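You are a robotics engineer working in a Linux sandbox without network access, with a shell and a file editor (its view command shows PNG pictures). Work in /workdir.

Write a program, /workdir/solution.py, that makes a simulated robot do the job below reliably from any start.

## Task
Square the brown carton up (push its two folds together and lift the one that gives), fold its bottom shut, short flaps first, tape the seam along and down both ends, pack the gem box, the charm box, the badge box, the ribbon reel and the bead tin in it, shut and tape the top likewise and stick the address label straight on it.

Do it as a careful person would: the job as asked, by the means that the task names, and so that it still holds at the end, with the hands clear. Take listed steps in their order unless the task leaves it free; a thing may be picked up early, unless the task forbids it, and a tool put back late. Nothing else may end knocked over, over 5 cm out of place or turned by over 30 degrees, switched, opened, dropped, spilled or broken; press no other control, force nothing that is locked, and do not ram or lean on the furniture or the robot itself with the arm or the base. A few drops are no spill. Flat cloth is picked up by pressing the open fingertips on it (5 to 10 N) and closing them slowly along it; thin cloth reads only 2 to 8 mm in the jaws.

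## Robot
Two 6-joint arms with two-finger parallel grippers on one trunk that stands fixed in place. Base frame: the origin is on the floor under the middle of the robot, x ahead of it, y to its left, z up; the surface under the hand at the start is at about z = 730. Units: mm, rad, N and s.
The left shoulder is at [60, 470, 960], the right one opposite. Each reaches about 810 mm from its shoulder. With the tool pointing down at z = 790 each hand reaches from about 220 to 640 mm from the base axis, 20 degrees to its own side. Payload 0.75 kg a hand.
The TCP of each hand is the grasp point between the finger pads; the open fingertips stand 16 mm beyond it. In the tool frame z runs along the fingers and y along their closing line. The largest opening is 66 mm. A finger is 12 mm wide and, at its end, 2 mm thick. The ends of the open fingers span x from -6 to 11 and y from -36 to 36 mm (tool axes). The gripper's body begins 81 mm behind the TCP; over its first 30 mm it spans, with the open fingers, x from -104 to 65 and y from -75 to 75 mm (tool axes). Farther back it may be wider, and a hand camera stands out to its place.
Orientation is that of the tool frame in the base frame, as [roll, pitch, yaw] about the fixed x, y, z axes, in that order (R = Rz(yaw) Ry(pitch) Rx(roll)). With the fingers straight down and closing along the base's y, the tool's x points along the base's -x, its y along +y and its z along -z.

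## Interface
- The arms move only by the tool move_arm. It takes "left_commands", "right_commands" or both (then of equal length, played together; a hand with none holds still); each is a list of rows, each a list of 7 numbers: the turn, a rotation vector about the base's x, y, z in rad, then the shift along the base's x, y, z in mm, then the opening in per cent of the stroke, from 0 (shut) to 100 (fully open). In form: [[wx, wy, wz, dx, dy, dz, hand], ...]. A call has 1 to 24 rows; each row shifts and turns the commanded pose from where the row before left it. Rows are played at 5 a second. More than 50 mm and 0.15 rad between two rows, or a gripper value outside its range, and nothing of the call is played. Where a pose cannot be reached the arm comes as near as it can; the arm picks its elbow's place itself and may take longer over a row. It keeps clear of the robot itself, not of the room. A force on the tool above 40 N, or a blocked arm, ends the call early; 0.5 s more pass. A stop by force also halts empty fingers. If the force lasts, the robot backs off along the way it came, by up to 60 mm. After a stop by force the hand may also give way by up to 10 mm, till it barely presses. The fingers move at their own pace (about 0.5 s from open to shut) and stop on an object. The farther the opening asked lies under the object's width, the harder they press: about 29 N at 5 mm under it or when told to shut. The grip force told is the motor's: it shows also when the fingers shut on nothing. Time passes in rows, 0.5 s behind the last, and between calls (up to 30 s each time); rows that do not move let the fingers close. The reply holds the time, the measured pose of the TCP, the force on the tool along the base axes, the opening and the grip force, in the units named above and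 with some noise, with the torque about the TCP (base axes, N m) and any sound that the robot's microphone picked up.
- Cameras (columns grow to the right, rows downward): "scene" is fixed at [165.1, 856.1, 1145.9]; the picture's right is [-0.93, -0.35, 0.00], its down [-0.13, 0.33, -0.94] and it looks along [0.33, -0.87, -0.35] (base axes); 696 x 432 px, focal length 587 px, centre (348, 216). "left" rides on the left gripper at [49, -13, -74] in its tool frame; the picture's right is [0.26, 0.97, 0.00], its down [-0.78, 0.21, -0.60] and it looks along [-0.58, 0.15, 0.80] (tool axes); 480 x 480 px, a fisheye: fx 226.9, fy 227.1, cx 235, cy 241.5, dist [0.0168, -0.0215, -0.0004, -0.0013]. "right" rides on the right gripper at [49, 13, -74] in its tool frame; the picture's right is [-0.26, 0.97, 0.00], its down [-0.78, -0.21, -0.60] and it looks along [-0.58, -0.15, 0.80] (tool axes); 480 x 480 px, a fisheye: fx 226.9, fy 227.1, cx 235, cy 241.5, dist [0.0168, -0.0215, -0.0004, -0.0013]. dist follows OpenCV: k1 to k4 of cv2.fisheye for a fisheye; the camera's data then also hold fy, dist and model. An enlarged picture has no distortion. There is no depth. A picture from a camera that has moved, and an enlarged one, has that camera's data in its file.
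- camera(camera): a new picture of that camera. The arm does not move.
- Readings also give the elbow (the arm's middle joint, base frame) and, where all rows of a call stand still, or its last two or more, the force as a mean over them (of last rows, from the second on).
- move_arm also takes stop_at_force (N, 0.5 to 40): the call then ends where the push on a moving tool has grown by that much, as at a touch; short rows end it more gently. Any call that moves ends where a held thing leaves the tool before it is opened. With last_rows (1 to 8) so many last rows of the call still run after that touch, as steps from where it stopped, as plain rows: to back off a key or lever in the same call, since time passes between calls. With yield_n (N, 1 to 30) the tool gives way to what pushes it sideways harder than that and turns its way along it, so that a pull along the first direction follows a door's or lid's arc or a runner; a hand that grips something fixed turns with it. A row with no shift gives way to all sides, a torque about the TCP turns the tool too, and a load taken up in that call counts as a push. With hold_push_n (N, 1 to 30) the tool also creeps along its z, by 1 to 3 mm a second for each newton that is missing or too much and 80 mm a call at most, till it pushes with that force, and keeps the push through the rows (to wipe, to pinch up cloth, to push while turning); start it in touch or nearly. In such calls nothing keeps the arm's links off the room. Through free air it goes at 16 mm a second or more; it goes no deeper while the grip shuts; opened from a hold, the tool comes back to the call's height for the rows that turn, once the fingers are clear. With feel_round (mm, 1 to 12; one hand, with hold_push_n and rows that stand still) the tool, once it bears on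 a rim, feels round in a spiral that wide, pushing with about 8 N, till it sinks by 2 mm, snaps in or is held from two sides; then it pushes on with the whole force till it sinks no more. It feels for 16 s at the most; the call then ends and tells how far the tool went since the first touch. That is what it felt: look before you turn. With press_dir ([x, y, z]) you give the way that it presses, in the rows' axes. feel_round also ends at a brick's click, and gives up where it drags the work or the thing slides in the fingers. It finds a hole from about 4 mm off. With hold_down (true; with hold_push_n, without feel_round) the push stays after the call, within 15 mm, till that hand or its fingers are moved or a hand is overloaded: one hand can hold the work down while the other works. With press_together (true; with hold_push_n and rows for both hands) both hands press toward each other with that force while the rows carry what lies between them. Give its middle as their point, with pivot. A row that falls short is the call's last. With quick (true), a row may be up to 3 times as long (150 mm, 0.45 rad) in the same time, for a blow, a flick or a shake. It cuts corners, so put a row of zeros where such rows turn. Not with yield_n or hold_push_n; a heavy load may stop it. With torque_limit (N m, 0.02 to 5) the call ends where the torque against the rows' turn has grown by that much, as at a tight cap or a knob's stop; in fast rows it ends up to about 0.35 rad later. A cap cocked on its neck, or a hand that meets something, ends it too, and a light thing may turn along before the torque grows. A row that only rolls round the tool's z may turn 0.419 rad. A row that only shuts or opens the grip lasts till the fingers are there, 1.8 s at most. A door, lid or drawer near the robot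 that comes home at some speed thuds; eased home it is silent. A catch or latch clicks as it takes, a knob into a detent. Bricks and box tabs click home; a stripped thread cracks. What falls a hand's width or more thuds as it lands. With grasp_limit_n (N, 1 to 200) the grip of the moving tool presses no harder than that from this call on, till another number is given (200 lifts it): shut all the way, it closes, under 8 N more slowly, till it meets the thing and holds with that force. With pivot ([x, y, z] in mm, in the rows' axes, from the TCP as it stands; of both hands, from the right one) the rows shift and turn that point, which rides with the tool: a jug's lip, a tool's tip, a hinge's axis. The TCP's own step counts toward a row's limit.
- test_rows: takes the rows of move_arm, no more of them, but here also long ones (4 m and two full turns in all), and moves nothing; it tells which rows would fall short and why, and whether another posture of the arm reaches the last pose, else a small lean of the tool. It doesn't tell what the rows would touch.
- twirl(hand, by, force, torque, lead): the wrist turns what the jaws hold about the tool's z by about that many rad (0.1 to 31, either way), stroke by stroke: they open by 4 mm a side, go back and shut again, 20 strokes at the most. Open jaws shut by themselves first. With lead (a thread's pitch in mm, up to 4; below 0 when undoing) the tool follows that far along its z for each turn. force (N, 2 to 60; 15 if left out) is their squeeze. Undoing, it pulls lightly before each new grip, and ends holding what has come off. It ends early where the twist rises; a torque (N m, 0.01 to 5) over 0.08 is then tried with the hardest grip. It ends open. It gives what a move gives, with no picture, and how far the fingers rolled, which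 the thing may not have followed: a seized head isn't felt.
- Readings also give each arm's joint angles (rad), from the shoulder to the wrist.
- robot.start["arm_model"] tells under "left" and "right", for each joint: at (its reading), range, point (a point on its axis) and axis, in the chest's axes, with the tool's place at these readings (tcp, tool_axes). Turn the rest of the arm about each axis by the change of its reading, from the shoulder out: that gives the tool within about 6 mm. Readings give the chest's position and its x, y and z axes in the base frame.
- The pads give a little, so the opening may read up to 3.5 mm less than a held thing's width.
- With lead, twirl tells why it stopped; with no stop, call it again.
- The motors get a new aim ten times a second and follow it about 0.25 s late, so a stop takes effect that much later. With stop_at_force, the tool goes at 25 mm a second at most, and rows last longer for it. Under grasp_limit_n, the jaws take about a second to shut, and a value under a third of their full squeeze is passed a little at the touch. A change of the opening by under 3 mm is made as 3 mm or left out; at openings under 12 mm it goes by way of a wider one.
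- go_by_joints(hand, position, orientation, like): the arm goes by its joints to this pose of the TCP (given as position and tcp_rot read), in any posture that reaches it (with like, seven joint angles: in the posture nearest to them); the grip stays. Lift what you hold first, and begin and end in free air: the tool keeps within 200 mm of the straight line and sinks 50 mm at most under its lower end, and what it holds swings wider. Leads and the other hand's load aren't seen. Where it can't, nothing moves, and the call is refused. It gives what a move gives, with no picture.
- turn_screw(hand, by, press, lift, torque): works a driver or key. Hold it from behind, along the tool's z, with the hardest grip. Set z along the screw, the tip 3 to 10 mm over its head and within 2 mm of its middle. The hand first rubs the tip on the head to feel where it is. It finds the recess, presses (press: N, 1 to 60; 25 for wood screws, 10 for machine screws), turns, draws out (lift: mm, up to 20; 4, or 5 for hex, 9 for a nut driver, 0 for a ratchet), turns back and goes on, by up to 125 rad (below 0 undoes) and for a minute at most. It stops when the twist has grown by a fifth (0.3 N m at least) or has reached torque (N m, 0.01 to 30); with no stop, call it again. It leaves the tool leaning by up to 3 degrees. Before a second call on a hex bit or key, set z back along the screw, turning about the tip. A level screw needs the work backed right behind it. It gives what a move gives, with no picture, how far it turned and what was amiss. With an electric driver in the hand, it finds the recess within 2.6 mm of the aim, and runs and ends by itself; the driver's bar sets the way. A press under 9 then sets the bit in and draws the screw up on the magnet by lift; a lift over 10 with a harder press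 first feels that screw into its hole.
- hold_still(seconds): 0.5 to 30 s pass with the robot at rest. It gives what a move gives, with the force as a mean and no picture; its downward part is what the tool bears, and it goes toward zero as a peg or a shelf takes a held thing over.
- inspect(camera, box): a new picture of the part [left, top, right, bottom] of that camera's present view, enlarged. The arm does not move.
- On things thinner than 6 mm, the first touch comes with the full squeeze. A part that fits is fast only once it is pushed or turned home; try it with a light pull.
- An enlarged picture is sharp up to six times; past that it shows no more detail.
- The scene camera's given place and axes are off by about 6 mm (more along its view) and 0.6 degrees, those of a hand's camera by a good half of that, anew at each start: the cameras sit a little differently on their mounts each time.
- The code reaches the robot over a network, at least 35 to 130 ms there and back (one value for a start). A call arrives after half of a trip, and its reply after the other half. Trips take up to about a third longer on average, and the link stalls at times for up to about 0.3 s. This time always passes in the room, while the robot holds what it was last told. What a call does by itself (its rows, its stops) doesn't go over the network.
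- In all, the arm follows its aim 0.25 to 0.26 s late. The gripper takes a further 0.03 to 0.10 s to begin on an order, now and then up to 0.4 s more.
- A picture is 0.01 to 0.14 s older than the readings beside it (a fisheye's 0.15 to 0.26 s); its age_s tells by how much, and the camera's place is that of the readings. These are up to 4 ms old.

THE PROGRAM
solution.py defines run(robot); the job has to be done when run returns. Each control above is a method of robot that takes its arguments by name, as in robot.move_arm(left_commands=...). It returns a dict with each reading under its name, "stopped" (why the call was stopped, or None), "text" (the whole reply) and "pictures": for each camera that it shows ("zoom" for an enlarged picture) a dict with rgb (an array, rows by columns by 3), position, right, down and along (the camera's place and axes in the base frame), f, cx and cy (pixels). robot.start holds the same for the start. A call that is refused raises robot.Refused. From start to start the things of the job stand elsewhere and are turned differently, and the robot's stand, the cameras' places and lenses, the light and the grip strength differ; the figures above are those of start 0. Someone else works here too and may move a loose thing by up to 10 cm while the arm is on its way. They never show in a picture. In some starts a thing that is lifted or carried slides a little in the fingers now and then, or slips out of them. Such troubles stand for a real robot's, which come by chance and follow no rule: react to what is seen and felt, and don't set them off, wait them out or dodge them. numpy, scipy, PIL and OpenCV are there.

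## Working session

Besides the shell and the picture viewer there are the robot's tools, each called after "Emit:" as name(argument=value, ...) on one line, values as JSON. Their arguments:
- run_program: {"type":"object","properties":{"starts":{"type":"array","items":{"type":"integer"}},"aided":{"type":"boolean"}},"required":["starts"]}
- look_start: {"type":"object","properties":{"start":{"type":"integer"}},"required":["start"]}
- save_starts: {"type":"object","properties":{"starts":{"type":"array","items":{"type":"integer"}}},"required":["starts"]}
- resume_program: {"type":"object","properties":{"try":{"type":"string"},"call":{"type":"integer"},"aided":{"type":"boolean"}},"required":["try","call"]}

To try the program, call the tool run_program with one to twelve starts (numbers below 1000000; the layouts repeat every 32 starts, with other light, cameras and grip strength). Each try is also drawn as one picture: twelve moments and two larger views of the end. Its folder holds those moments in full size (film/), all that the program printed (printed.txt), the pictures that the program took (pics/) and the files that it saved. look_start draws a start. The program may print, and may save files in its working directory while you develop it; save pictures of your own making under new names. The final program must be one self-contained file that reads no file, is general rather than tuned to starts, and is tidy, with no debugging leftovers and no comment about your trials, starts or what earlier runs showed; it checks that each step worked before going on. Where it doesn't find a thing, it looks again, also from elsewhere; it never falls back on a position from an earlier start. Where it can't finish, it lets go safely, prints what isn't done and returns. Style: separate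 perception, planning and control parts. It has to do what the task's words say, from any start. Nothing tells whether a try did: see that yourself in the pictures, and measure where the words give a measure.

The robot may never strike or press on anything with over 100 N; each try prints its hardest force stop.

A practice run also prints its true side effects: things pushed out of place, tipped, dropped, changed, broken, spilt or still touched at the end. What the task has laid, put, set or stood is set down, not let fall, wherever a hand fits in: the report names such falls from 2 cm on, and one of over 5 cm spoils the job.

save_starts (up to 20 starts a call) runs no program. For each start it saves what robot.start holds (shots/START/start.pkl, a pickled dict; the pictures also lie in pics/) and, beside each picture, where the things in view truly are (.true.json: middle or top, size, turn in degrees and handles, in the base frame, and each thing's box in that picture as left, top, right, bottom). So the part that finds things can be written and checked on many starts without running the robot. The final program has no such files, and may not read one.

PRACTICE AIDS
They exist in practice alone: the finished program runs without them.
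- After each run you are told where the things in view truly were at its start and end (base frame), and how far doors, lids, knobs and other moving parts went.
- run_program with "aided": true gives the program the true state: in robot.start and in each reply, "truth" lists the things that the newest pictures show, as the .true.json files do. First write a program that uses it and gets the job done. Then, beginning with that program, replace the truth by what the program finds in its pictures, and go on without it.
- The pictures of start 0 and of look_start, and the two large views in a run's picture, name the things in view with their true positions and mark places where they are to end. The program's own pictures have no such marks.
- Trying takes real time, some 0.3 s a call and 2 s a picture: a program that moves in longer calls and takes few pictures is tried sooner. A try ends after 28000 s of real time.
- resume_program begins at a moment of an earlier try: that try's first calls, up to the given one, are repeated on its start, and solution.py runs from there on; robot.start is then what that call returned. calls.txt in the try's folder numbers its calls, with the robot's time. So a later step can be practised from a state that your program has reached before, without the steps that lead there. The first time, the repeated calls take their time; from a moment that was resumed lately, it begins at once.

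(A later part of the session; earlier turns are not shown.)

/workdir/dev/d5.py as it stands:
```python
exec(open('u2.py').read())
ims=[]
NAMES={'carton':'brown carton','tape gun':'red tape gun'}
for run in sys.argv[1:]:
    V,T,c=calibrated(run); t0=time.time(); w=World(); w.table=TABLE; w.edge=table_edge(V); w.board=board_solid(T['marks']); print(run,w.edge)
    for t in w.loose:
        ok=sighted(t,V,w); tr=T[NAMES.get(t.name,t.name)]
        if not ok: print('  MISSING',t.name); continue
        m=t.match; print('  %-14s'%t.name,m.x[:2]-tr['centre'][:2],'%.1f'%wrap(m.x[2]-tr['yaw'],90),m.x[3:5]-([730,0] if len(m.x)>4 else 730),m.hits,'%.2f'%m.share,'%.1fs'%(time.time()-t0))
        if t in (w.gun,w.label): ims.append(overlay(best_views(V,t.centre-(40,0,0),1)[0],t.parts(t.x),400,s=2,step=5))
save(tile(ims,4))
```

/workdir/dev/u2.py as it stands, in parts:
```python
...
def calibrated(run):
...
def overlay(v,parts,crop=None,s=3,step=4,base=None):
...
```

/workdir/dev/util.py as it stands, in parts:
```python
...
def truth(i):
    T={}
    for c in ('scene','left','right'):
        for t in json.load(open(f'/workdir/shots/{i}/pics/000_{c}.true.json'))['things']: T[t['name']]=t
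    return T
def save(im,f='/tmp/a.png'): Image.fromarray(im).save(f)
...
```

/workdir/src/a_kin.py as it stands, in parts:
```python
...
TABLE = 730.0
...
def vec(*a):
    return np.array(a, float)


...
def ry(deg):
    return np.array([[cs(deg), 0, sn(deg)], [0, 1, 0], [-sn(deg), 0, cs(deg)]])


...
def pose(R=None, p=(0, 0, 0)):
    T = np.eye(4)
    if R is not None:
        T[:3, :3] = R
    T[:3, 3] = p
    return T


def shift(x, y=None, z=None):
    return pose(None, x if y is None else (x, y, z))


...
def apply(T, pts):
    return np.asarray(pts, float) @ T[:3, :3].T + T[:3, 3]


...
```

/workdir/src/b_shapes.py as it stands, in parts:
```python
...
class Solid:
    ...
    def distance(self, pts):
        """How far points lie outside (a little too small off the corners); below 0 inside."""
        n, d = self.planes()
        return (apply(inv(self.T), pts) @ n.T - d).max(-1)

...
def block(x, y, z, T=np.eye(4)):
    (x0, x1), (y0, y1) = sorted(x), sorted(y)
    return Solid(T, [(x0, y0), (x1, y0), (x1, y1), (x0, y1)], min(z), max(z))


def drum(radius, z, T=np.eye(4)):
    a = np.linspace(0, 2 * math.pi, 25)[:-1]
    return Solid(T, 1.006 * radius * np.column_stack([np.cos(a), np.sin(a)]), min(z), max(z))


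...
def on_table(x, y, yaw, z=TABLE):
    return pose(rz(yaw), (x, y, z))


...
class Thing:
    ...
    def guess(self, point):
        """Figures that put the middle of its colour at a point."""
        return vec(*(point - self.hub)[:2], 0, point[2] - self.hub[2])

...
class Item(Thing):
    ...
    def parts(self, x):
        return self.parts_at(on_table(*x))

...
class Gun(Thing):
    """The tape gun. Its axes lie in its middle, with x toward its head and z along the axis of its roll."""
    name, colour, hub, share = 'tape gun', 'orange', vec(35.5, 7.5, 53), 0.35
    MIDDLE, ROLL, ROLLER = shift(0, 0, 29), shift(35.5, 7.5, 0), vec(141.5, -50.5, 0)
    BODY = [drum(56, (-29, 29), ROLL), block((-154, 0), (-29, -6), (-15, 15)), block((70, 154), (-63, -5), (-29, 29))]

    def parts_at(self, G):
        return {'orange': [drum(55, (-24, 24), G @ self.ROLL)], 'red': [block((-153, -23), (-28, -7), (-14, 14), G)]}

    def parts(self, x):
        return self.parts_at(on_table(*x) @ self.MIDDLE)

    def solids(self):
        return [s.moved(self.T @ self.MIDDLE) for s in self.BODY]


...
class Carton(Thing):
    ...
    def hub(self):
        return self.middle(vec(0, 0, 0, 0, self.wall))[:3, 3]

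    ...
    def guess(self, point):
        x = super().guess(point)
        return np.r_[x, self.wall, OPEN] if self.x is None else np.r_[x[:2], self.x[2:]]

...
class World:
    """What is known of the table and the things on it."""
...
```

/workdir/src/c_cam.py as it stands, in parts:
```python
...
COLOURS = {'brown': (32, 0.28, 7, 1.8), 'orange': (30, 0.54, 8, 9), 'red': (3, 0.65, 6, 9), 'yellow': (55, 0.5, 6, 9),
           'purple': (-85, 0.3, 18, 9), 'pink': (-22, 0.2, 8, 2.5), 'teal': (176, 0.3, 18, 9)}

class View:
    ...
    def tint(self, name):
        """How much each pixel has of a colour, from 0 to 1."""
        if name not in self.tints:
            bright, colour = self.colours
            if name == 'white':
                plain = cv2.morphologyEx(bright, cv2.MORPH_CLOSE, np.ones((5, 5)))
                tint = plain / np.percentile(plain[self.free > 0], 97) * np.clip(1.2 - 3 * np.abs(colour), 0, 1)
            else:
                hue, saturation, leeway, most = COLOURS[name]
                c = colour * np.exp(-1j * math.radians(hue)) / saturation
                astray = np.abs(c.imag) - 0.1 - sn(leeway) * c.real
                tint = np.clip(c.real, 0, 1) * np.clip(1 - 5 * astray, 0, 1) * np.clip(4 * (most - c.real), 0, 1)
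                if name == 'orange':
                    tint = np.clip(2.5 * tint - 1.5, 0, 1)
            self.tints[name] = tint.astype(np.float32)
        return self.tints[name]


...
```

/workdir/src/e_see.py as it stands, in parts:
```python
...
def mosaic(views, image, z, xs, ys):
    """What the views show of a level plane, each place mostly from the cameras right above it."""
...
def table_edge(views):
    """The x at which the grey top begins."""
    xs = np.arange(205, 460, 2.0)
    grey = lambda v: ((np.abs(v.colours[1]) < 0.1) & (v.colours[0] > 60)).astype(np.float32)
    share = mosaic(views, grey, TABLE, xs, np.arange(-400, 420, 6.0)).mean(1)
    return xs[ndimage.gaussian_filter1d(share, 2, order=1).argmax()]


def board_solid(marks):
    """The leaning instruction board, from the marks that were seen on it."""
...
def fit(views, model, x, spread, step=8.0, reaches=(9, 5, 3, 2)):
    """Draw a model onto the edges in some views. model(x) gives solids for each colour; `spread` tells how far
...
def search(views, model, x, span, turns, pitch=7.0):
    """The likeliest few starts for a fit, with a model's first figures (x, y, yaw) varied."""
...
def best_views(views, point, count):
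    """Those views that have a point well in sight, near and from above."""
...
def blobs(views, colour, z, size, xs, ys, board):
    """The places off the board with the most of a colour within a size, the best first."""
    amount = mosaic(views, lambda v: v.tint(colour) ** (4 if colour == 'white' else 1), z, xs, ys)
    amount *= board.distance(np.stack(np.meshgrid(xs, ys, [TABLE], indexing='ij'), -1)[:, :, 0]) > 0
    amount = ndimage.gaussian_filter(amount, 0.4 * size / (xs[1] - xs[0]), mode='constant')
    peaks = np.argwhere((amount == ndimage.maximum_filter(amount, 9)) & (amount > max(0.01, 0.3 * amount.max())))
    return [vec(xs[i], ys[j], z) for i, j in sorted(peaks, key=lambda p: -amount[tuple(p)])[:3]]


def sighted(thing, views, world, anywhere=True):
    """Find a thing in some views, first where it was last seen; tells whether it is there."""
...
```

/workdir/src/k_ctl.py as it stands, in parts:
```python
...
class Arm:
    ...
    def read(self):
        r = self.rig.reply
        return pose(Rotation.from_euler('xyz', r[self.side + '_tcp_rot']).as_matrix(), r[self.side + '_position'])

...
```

View /tmp/a.png

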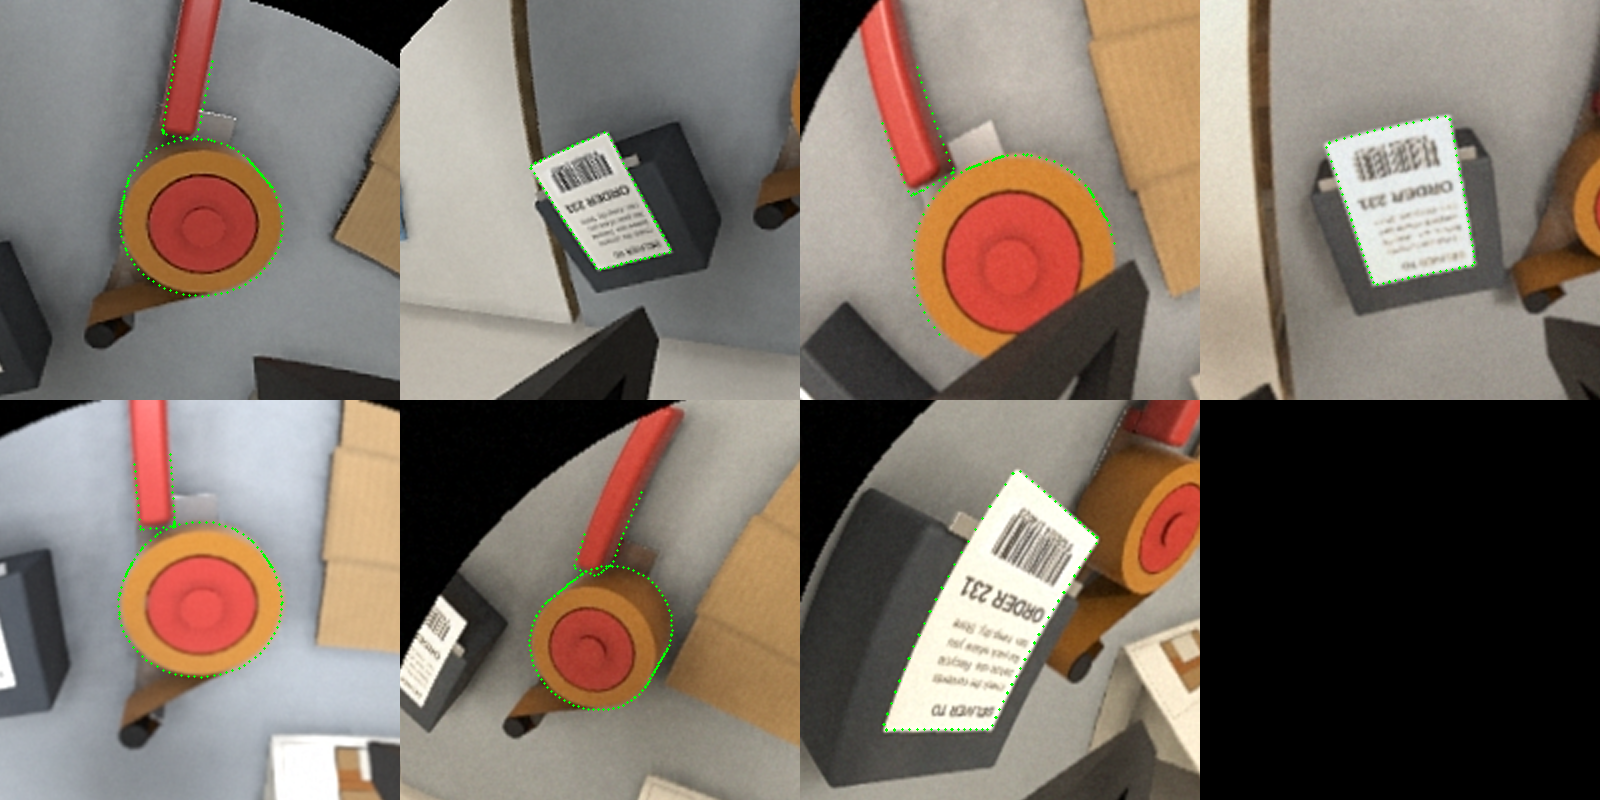

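```bash
cd /workdir/dev; cat > d6.py <<'EOF'
exec(open('u2.py').read())
ims=[]
for run in sys.argv[1:]:
    V,T,c=calibrated(run); w=World(); w.table=TABLE; w.edge=table_edge(V); w.board=board_solid(T['marks'])
    sighted(w.gun,V,w); W=best_views(V,w.gun.centre-(60,0,0),8); tr=T['red tape gun']
    def model(x):
        G=on_table(*x[:4])@shift(0,0,29)
        return {'red':[drum(x[4],(23.8,24),G@shift(35.5,7.5,0)),block((x[5],x[6]),(-17.5-x[7],-17.5+x[7]),(x[9]-x[8],x[9]+x[8]),G)]}
    m=fit(W,model,np.r_[w.gun.x,38,-153,-23,9,10,0],(5,5,3,4,4,5,5,3,4,0.01),4)
    print(run,m.x[:2]-tr['centre'][:2],m.x[2:],m.hits,m.share)
    def model2(x):
        G=on_table(*m.x[:4])@shift(0,0,29)
        return {'orange':[drum(x[0],(-x[1],x[2]),G@shift(35.5,7.5,0))]}
    m2=fit(W,model2,(55,24,24),(3,3,3),4); print('    ',m2.x,m2.share)
    for t in (w.label,w.items[1]):
        xs, ys = np.arange(w.edge - 20, w.edge + 520, 5), np.arange(-700, 700, 5.0)
        print('   ',t.name,T[t.name]['centre'],blobs(V,t.colour,730+t.hub[2],t.size,xs,ys,w.board))
        ims.append((np.clip(mosaic(V,lambda v:v.tint(t.colour)**(4 if t.colour=='white' else 1),730+t.hub[2],xs,ys),0,1)*255).astype(np.uint8)[::-1,::-1].repeat(2,0).repeat(2,1))
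save(tile(ims,2))
EOF
python3 d6.py 069_start3 069_start10 069_start15 069_start20
```

```text
069_start3 [2.77 2.95] [   1.99  729.73   38.   -153.    -23.      9.     10.      0.  ] 1392 0.8492983526540574
     [55. 24. 24.] 0.4119922630560928
    address label [586.0, -508.0, 805.0] [array([ 571., -630.,  805.]), array([ 591., -525.,  805.]), array([ 371., -550.,  805.])]
    charm box [564.0, 140.0, 745.0] [array([536., 140., 760.])]
069_start10 [9.74 1.67] [   3.78  727.26   38.   -153.    -23.      9.     10.      0.  ] 1198 0.7960132890365449
     [55. 24. 24.] 0.3983208955223881
    address label [505.0, -348.0, 805.0] [array([ 304., -515.,  805.]), array([ 439., -500.,  805.]), array([ 519., -345.,  805.])]
    charm box [493.0, 550.0, 745.0] [array([484., 525., 760.])]
069_start15 [8.33 2.75] [   2.46  726.28   38.   -153.    -23.      9.     10.      0.  ] 1170 0.8621960206337509
     [55. 24. 24.] 0.4085155350978136
    address label [465.0, -540.0, 805.0] [array([ 374., -560.,  805.]), array([ 649., -650.,  805.]), array([ 289., -370.,  805.])]
    charm box [296.0, 335.0, 745.0] [array([299., 360., 760.]), array([ 499., -565.,  760.])]
069_start20 [8.02 5.07] [   3.38  734.73   38.   -153.    -23.      9.     10.      0.  ] 1153 0.8006944444444445
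     [55. 24. 24.] 0.386734693877551
    address label [619.0, -338.0, 805.0] [array([ 464., -505.,  805.]), array([ 634., -335.,  805.]), array([ 744., -560.,  805.])]
    charm box [395.0, 320.0, 745.0] [array([369., 320., 760.]), array([ 529., -590.,  760.]), array([ 484., -590.,  760.])]
```

View /tmp/a.png

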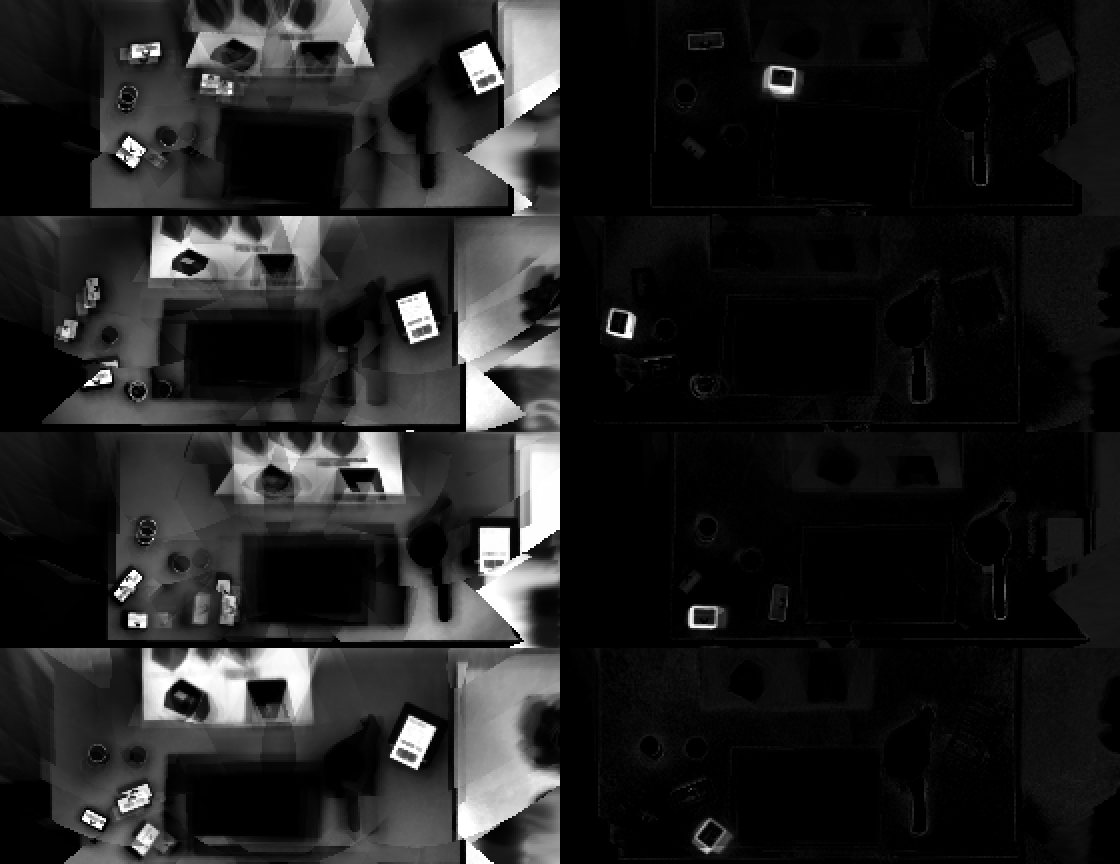

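```bash
cd /workdir/src; python3 - <<'EOF'
s=open('e_see.py').read()
s=s.replace('''    amount *= board.distance(''','''    amount = ndimage.white_tophat(amount, round(1.3 * size / (xs[1] - xs[0])), mode='nearest')
    amount *= board.distance(''')
s=s.replace("0.4 * size / (xs[1] - xs[0])","0.55 * size / (xs[1] - xs[0])")
s=s.replace("key=lambda p: -amount[tuple(p)])[:3]]","key=lambda p: -amount[tuple(p)])[:4]]")
open('e_see.py','w').write(s)
s=open('b_shapes.py').read()
s=s.replace('''        return {'orange': [drum(55, (-24, 24), G @ self.ROLL)], 'red': [block((-153, -23), (-28, -7), (-14, 14), G)]}''','''        return {'red': [drum(38, (23.8, 24), G @ self.ROLL), block((-153, -23), (-26.5, -8.5), (-10, 10), G)]}''')
s=s.replace("vec(35.5, 7.5, 53), 0.35","vec(35.5, 7.5, 53), 0.6")
open('b_shapes.py','w').write(s)
EOF
cd ../dev; cat > d6.py <<'EOF'
exec(open('u2.py').read())
D=[]
for run in sys.argv[1:]:
    V,T,c=calibrated(run); w=World(); w.table=TABLE; w.edge=table_edge(V); w.board=board_solid(T['marks'])
    print(sighted(w.gun,V,w),sighted(w.label,V,w),sighted(w.items[1],V,w),sighted(w.carton,V,w)); W=best_views(V,w.gun.centre-(60,0,0),6); D.append((W,w,T))
def ev(p):
    out=[]
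    for W,w,T in D:
        def model(x):
            G=on_table(*x[:4])@shift(0,0,29)
            return {'red':[drum(p[0],(23.8,24),G@shift(35.5,7.5,0)),block((-153,p[1]),(p[4]-p[2],p[4]+p[2]),(-p[3],p[3]),G)]}
        m=fit(W,model,w.gun.x,(5,5,3,4),4); out.append((m.share,*(m.x[:2]-T['red tape gun']['centre'][:2]-(w.label.x[:2]-T['address label']['centre'][:2])),m.x[2]-T['red tape gun']['yaw'],m.x[3]-w.label.x[3]))
    return np.mean(out,0)
base=[38,-23,9,10,-17.5]; print(base,ev(base))
for i,ds in enumerate(((-1,1),(-2,2),(-1,1),(-2,2),(-1,1))):
    for d in ds:
        p=list(base); p[i]+=d; print(p,ev(p))
EOF
python3 d6.py 069_start3 069_start10 069_start15 069_start20
```

```text
True True True True
True True True True
True True True True
True True False True
[38, -23, 9, 10, -17.5] [ 0.85 -0.03  2.5   0.93  0.57]
[37, -23, 9, 10, -17.5] [ 0.85 -0.1   2.57  0.73  0.53]
[39, -23, 9, 10, -17.5] [ 0.78 -0.03  2.39  1.16  0.64]
[38, -25, 9, 10, -17.5] [0.85 0.07 2.46 1.   0.5 ]
[38, -21, 9, 10, -17.5] [ 0.84 -0.13  2.51  0.86  0.63]
[38, -23, 8, 10, -17.5] [ 0.83 -0.02  2.39  1.12  0.58]
[38, -23, 10, 10, -17.5] [ 0.85 -0.02  2.55  0.78  0.53]
[38, -23, 9, 8, -17.5] [0.82 0.02 2.29 1.25 0.6 ]
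[38, -23, 9, 12, -17.5] [ 0.88 -0.07  2.61  0.7   0.5 ]
[38, -23, 9, 10, -18.5] [ 0.85 -0.05  2.75  0.52  0.54]
[38, -23, 9, 10, -16.5] [ 0.84 -0.01  2.24  1.31  0.61]
```

```bash
cd /workdir/src; sed -i "s/drum(38, (23.8, 24), G @ self.ROLL), block((-153, -23), (-26.5, -8.5), (-10, 10), G)/drum(37.5, (23.8, 24), G @ self.ROLL), block((-153, -23), (-27.5, -8.5), (-12, 12), G)/" b_shapes.py; cd ../dev; cat > d6.py <<'EOF'
exec(open('u2.py').read())
V,T,c=calibrated('069_start20'); w=World(); w.table=TABLE; w.edge=table_edge(V); w.board=board_solid(T['marks'])
t=w.items[1]; xs, ys = np.arange(w.edge - 20, w.edge + 520, 5), np.arange(-700, 700, 5.0); ims=[]
for point in blobs(V,t.colour,730+t.hub[2],t.size,xs,ys,w.board)[:1]:
    W=best_views(V, point, 4)
    for st in search(W,t.parts,t.guess(point),30,t.turns,5.25):
        m=fit(W,t.parts,st,t.spread,4); print(point,st,m.x,m.hits,m.share)
    m=fit(W,t.parts,(400,323,142,733),t.spread,4); print(m.x,m.share)
    ims+=[overlay(v,t.parts(m.x),300,s=3,step=3) for v in W]+[overlay(v,t.parts(m.x),300,s=3,step=3,base='pink') for v in W]
sighted(w.gun,V,w); G=w.gun.T@Gun.MIDDLE
ims+=[overlay(v,{'a':[drum(12,(-25,25),G@shift(Gun.ROLLER))]},300,s=4,step=3) for v in best_views(V,apply(G,Gun.ROLLER),4)]
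save(tile(ims,4))
EOF
python3 d6.py
```

```text
[379. 320. 760.] [394.75 325.25  60.   730.  ] [394.72 326.16  52.72 732.62] 93 0.3333333333333333
[379. 320. 760.] [400.   325.25 150.   730.  ] [402.18 321.89 142.49 730.6 ] 154 0.5185185185185185
[379. 320. 760.] [400.   325.25   0.   730.  ] [395.29 322.61  -9.04 730.39] 32 0.1285140562248996
[401.8  321.68 141.97 731.64] 0.4931972789115646
```

View /tmp/a.png

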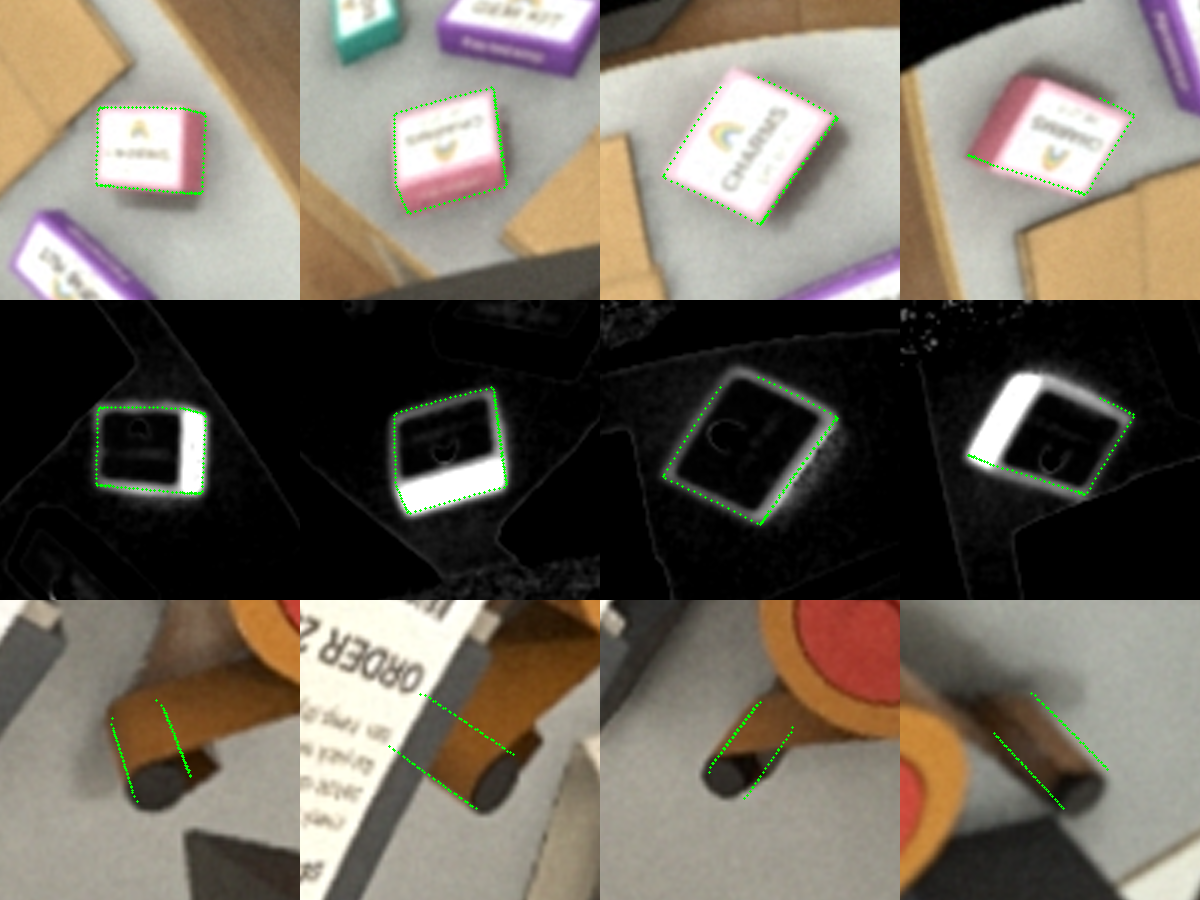

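```bash
cd /workdir/src; sed -i "s/'pink': (-22, 0.2, 8, 2.5)/'pink': (-22, 0.13, 8, 3.9)/" c_cam.py
sed -i "s/block((-153, -23), (-27.5, -8.5), (-12, 12), G)/block((-153, -23), (-27, -8), (-12, 12), G)/; s/shift(35.5, 7.5, 0)/shift(35.5, 9.5, 0)/; s/vec(35.5, 7.5, 53)/vec(35.5, 9.5, 53)/" b_shapes.py; cd ../dev; python3 d5.py 069_start3 069_start10 069_start15 069_start20 | grep -E "start|gun|charm|label|MISS"; cat > lay.py <<'EOF'
exec(open('/workdir/dev/u2.py').read())
def layout(i):
    T=truth(i); w=World(); w.table=730.0
    if 'red tape gun' not in T or 'brown carton' not in T or any(t.name not in T for t in w.items): return None
    g=T['red tape gun']; w.edge=g['centre'][0]-201; w.gun.x=vec(*g['centre'][:2],g['yaw'],730)
    w.board=block((-3,300),(g['centre'][1]+45,g['centre'][1]+525),(-50,400),pose(ry(30),(w.edge+390,0,730)))
    c=T['brown carton']; w.carton.x=vec(*c['centre'][:2],c['yaw']+90,730,2,0,0,0,0)
    l=T['address label']; w.label.x=vec(*l['centre'][:2],l['yaw']+90,730)
    for t in w.items: t.x=vec(*T[t.name]['centre'][:2],T[t.name]['yaw'],730)
    return w
if __name__=='__main__':
    for i in range(32):
        T=truth(i); g=T.get('red tape gun'); print(i,g and (g['centre'][:2],g['yaw']),[n for n in T if 'carton' in n][:1] if 'brown carton' not in T else '', end=' | ')
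EOF
python3 lay.py
```

```text
069_start3 241.0
  tape gun       [3.18 1.27] -0.3 [-1.08] 479 0.87 1.9s
  address label  [4.32 0.89] -0.2 [-2.6] 429 0.98 2.4s
  charm box      [1.37 2.48] 0.5 [-1.71] 191 0.75 2.9s
069_start10 249.0
  tape gun       [9.84 1.  ] 0.0 [-2.54] 364 0.94 1.7s
  address label  [8.57 1.1 ] 0.0 [-2.38] 492 0.98 2.3s
  charm box      [7.47 0.55] 2.0 [1.29] 155 0.59 2.6s
069_start15 249.0
  tape gun       [7.62 0.8 ] -0.3 [-1.34] 405 0.99 1.9s
  address label  [ 7.71 -1.68] -0.3 [-4.99] 210 0.46 2.4s
  charm box      [8.6  2.07] -1.0 [2.6] 226 0.89 2.8s
069_start20 349.0
  tape gun       [8.08 3.54] 0.2 [4.01] 468 0.94 2.0s
  address label  [8.46 2.11] 0.0 [6.12] 537 0.96 2.6s
  charm box      [6.21 1.24] 0.2 [0.82] 198 0.68 3.0s
0 None  | 1 None  | 2 None  | 3 None  | 4 ([449.0, -231.0], 2.0)  | 5 ([499.0, -231.0], 2.0) ['brown carton inside'] | 6 None  | 7 None  | 8 ([499.0, -281.0], 2.0) ['brown carton inside'] | 9 None  | 10 None  | 11 ([499.0, -331.0], 2.0)  | 12 None  | 13 None  | 14 None  | 15 None  | 16 None  | 17 None  | 18 None  | 19 None  | 20 None  | 21 ([449.0, -231.0], 2.0)  | 22 None ['brown carton inside'] | 23 None  | 24 None  | 25 None  | 26 ([449.0, -181.0], 2.0) ['brown carton inside'] | 27 None  | 28 None  | 29 None  | 30 None  | 31 None  | 
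```

```bash
cd /workdir/src; sed -i "s/tint = np.clip(c.real, 0, 1) \* np.clip(1 - 5/tint = np.clip(c.real, 0, 3) * np.clip(1 - 5/; s/'pink': (-22, 0.13, 8, 3.9)/'pink': (-22, 0.13, 10, 4.5)/" c_cam.py; cd ../dev;  python3 d5.py 069_start3 069_start10 069_start15 069_start20; cat > d6.py <<'EOF'
exec(open('u2.py').read())
V,T,c=calibrated('069_start15'); w=World(); w.table=TABLE; w.edge=table_edge(V); w.board=board_solid(T['marks'])
t=w.label; t.x=vec(473,-539,0,730); W=best_views(V,t.centre,4); m=fit(W,t.parts,t.x,t.spread,5); print(m.x,m.share)
ims=[overlay(v,t.parts(m.x),300,s=2,step=3) for v in W]+[overlay(v,t.parts(m.x),300,s=2,step=3,base='white') for v in W]
save(tile(ims,4))
EOF
python3 d6.py
```

```text
069_start3 241.0
  carton         [ 1.77 -0.09] 0.6 [-2.98  2.12] 226 0.97 1.7s
  tape gun       [3.13 1.13] -0.2 [-1.01] 474 0.86 2.0s
  address label  [4.32 0.89] -0.2 [-2.6] 429 0.98 2.6s
  gem box        [0.33 2.6 ] 0.9 [-2.13] 316 0.86 2.8s
  charm box      [0.95 2.32] -0.1 [0.06] 238 0.93 3.0s
  badge box      [-0.02  1.45] 0.2 [1.05] 248 0.86 3.2s
  ribbon reel    [0.33 1.75] -14.4 [-1.27] 354 0.92 3.4s
  bead tin       [1.02 0.99] 0.9 [-1.25] 340 0.89 3.6s
069_start10 249.0
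  carton         [8.72 0.93] -0.6 [-3.72  2.23] 349 0.97 1.7s
  tape gun       [9.78 0.92] 0.1 [-2.53] 367 0.95 1.9s
  address label  [8.57 1.1 ] 0.0 [-2.38] 492 0.98 2.5s
  gem box        [9.52 3.07] 0.1 [-2.66] 198 0.72 2.7s
  charm box      [9.14 2.22] 1.4 [-0.89] 184 0.70 2.9s
  badge box      [8.74 3.33] 0.4 [-3.42] 310 0.94 3.2s
  ribbon reel    [9.49 1.07] -10.1 [-3.65] 287 0.90 3.5s
  bead tin       [9.96 2.69] 11.6 [-3.9] 289 0.77 3.8s
069_start15 249.0
  carton         [8.37 1.1 ] -0.2 [-1.43  1.68] 337 0.92 1.7s
  tape gun       [7.64 0.8 ] -0.3 [-1.37] 405 0.99 2.0s
  address label  [ 7.71 -1.68] -0.3 [-4.99] 210 0.46 2.6s
  gem box        [8.35 1.13] 0.1 [2.93] 324 0.95 2.8s
  charm box      [8.74 1.88] -0.8 [4.4] 235 0.92 3.0s
  badge box      [9.6  1.25] -0.8 [3.49] 217 0.75 3.2s
  ribbon reel    [8.91 0.56] 7.2 [-0.81] 366 0.95 3.5s
  bead tin       [8.92 1.11] 31.6 [-1.] 341 0.89 3.7s
069_start20 349.0
  carton         [6.59 2.53] -0.3 [1.12 2.04] 339 0.94 2.0s
  tape gun       [8.04 3.59] 0.1 [4.03] 470 0.95 2.3s
  address label  [8.46 2.11] 0.0 [6.12] 537 0.96 2.9s
  gem box        [6.39 3.27] 0.2 [3.2] 316 0.90 3.1s
  charm box      [6.83 1.69] 0.5 [1.79] 207 0.71 3.3s
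  badge box      [5.19 2.92] 0.0 [5.06] 221 0.77 3.6s
  ribbon reel    [4.88 3.65] -34.0 [3.05] 335 0.91 3.8s
  bead tin       [5.75 2.64] 41.4 [3.75] 347 0.98 4.0s
[ 472.6  -541.26   -0.03  725.72] 0.5481171548117155
```

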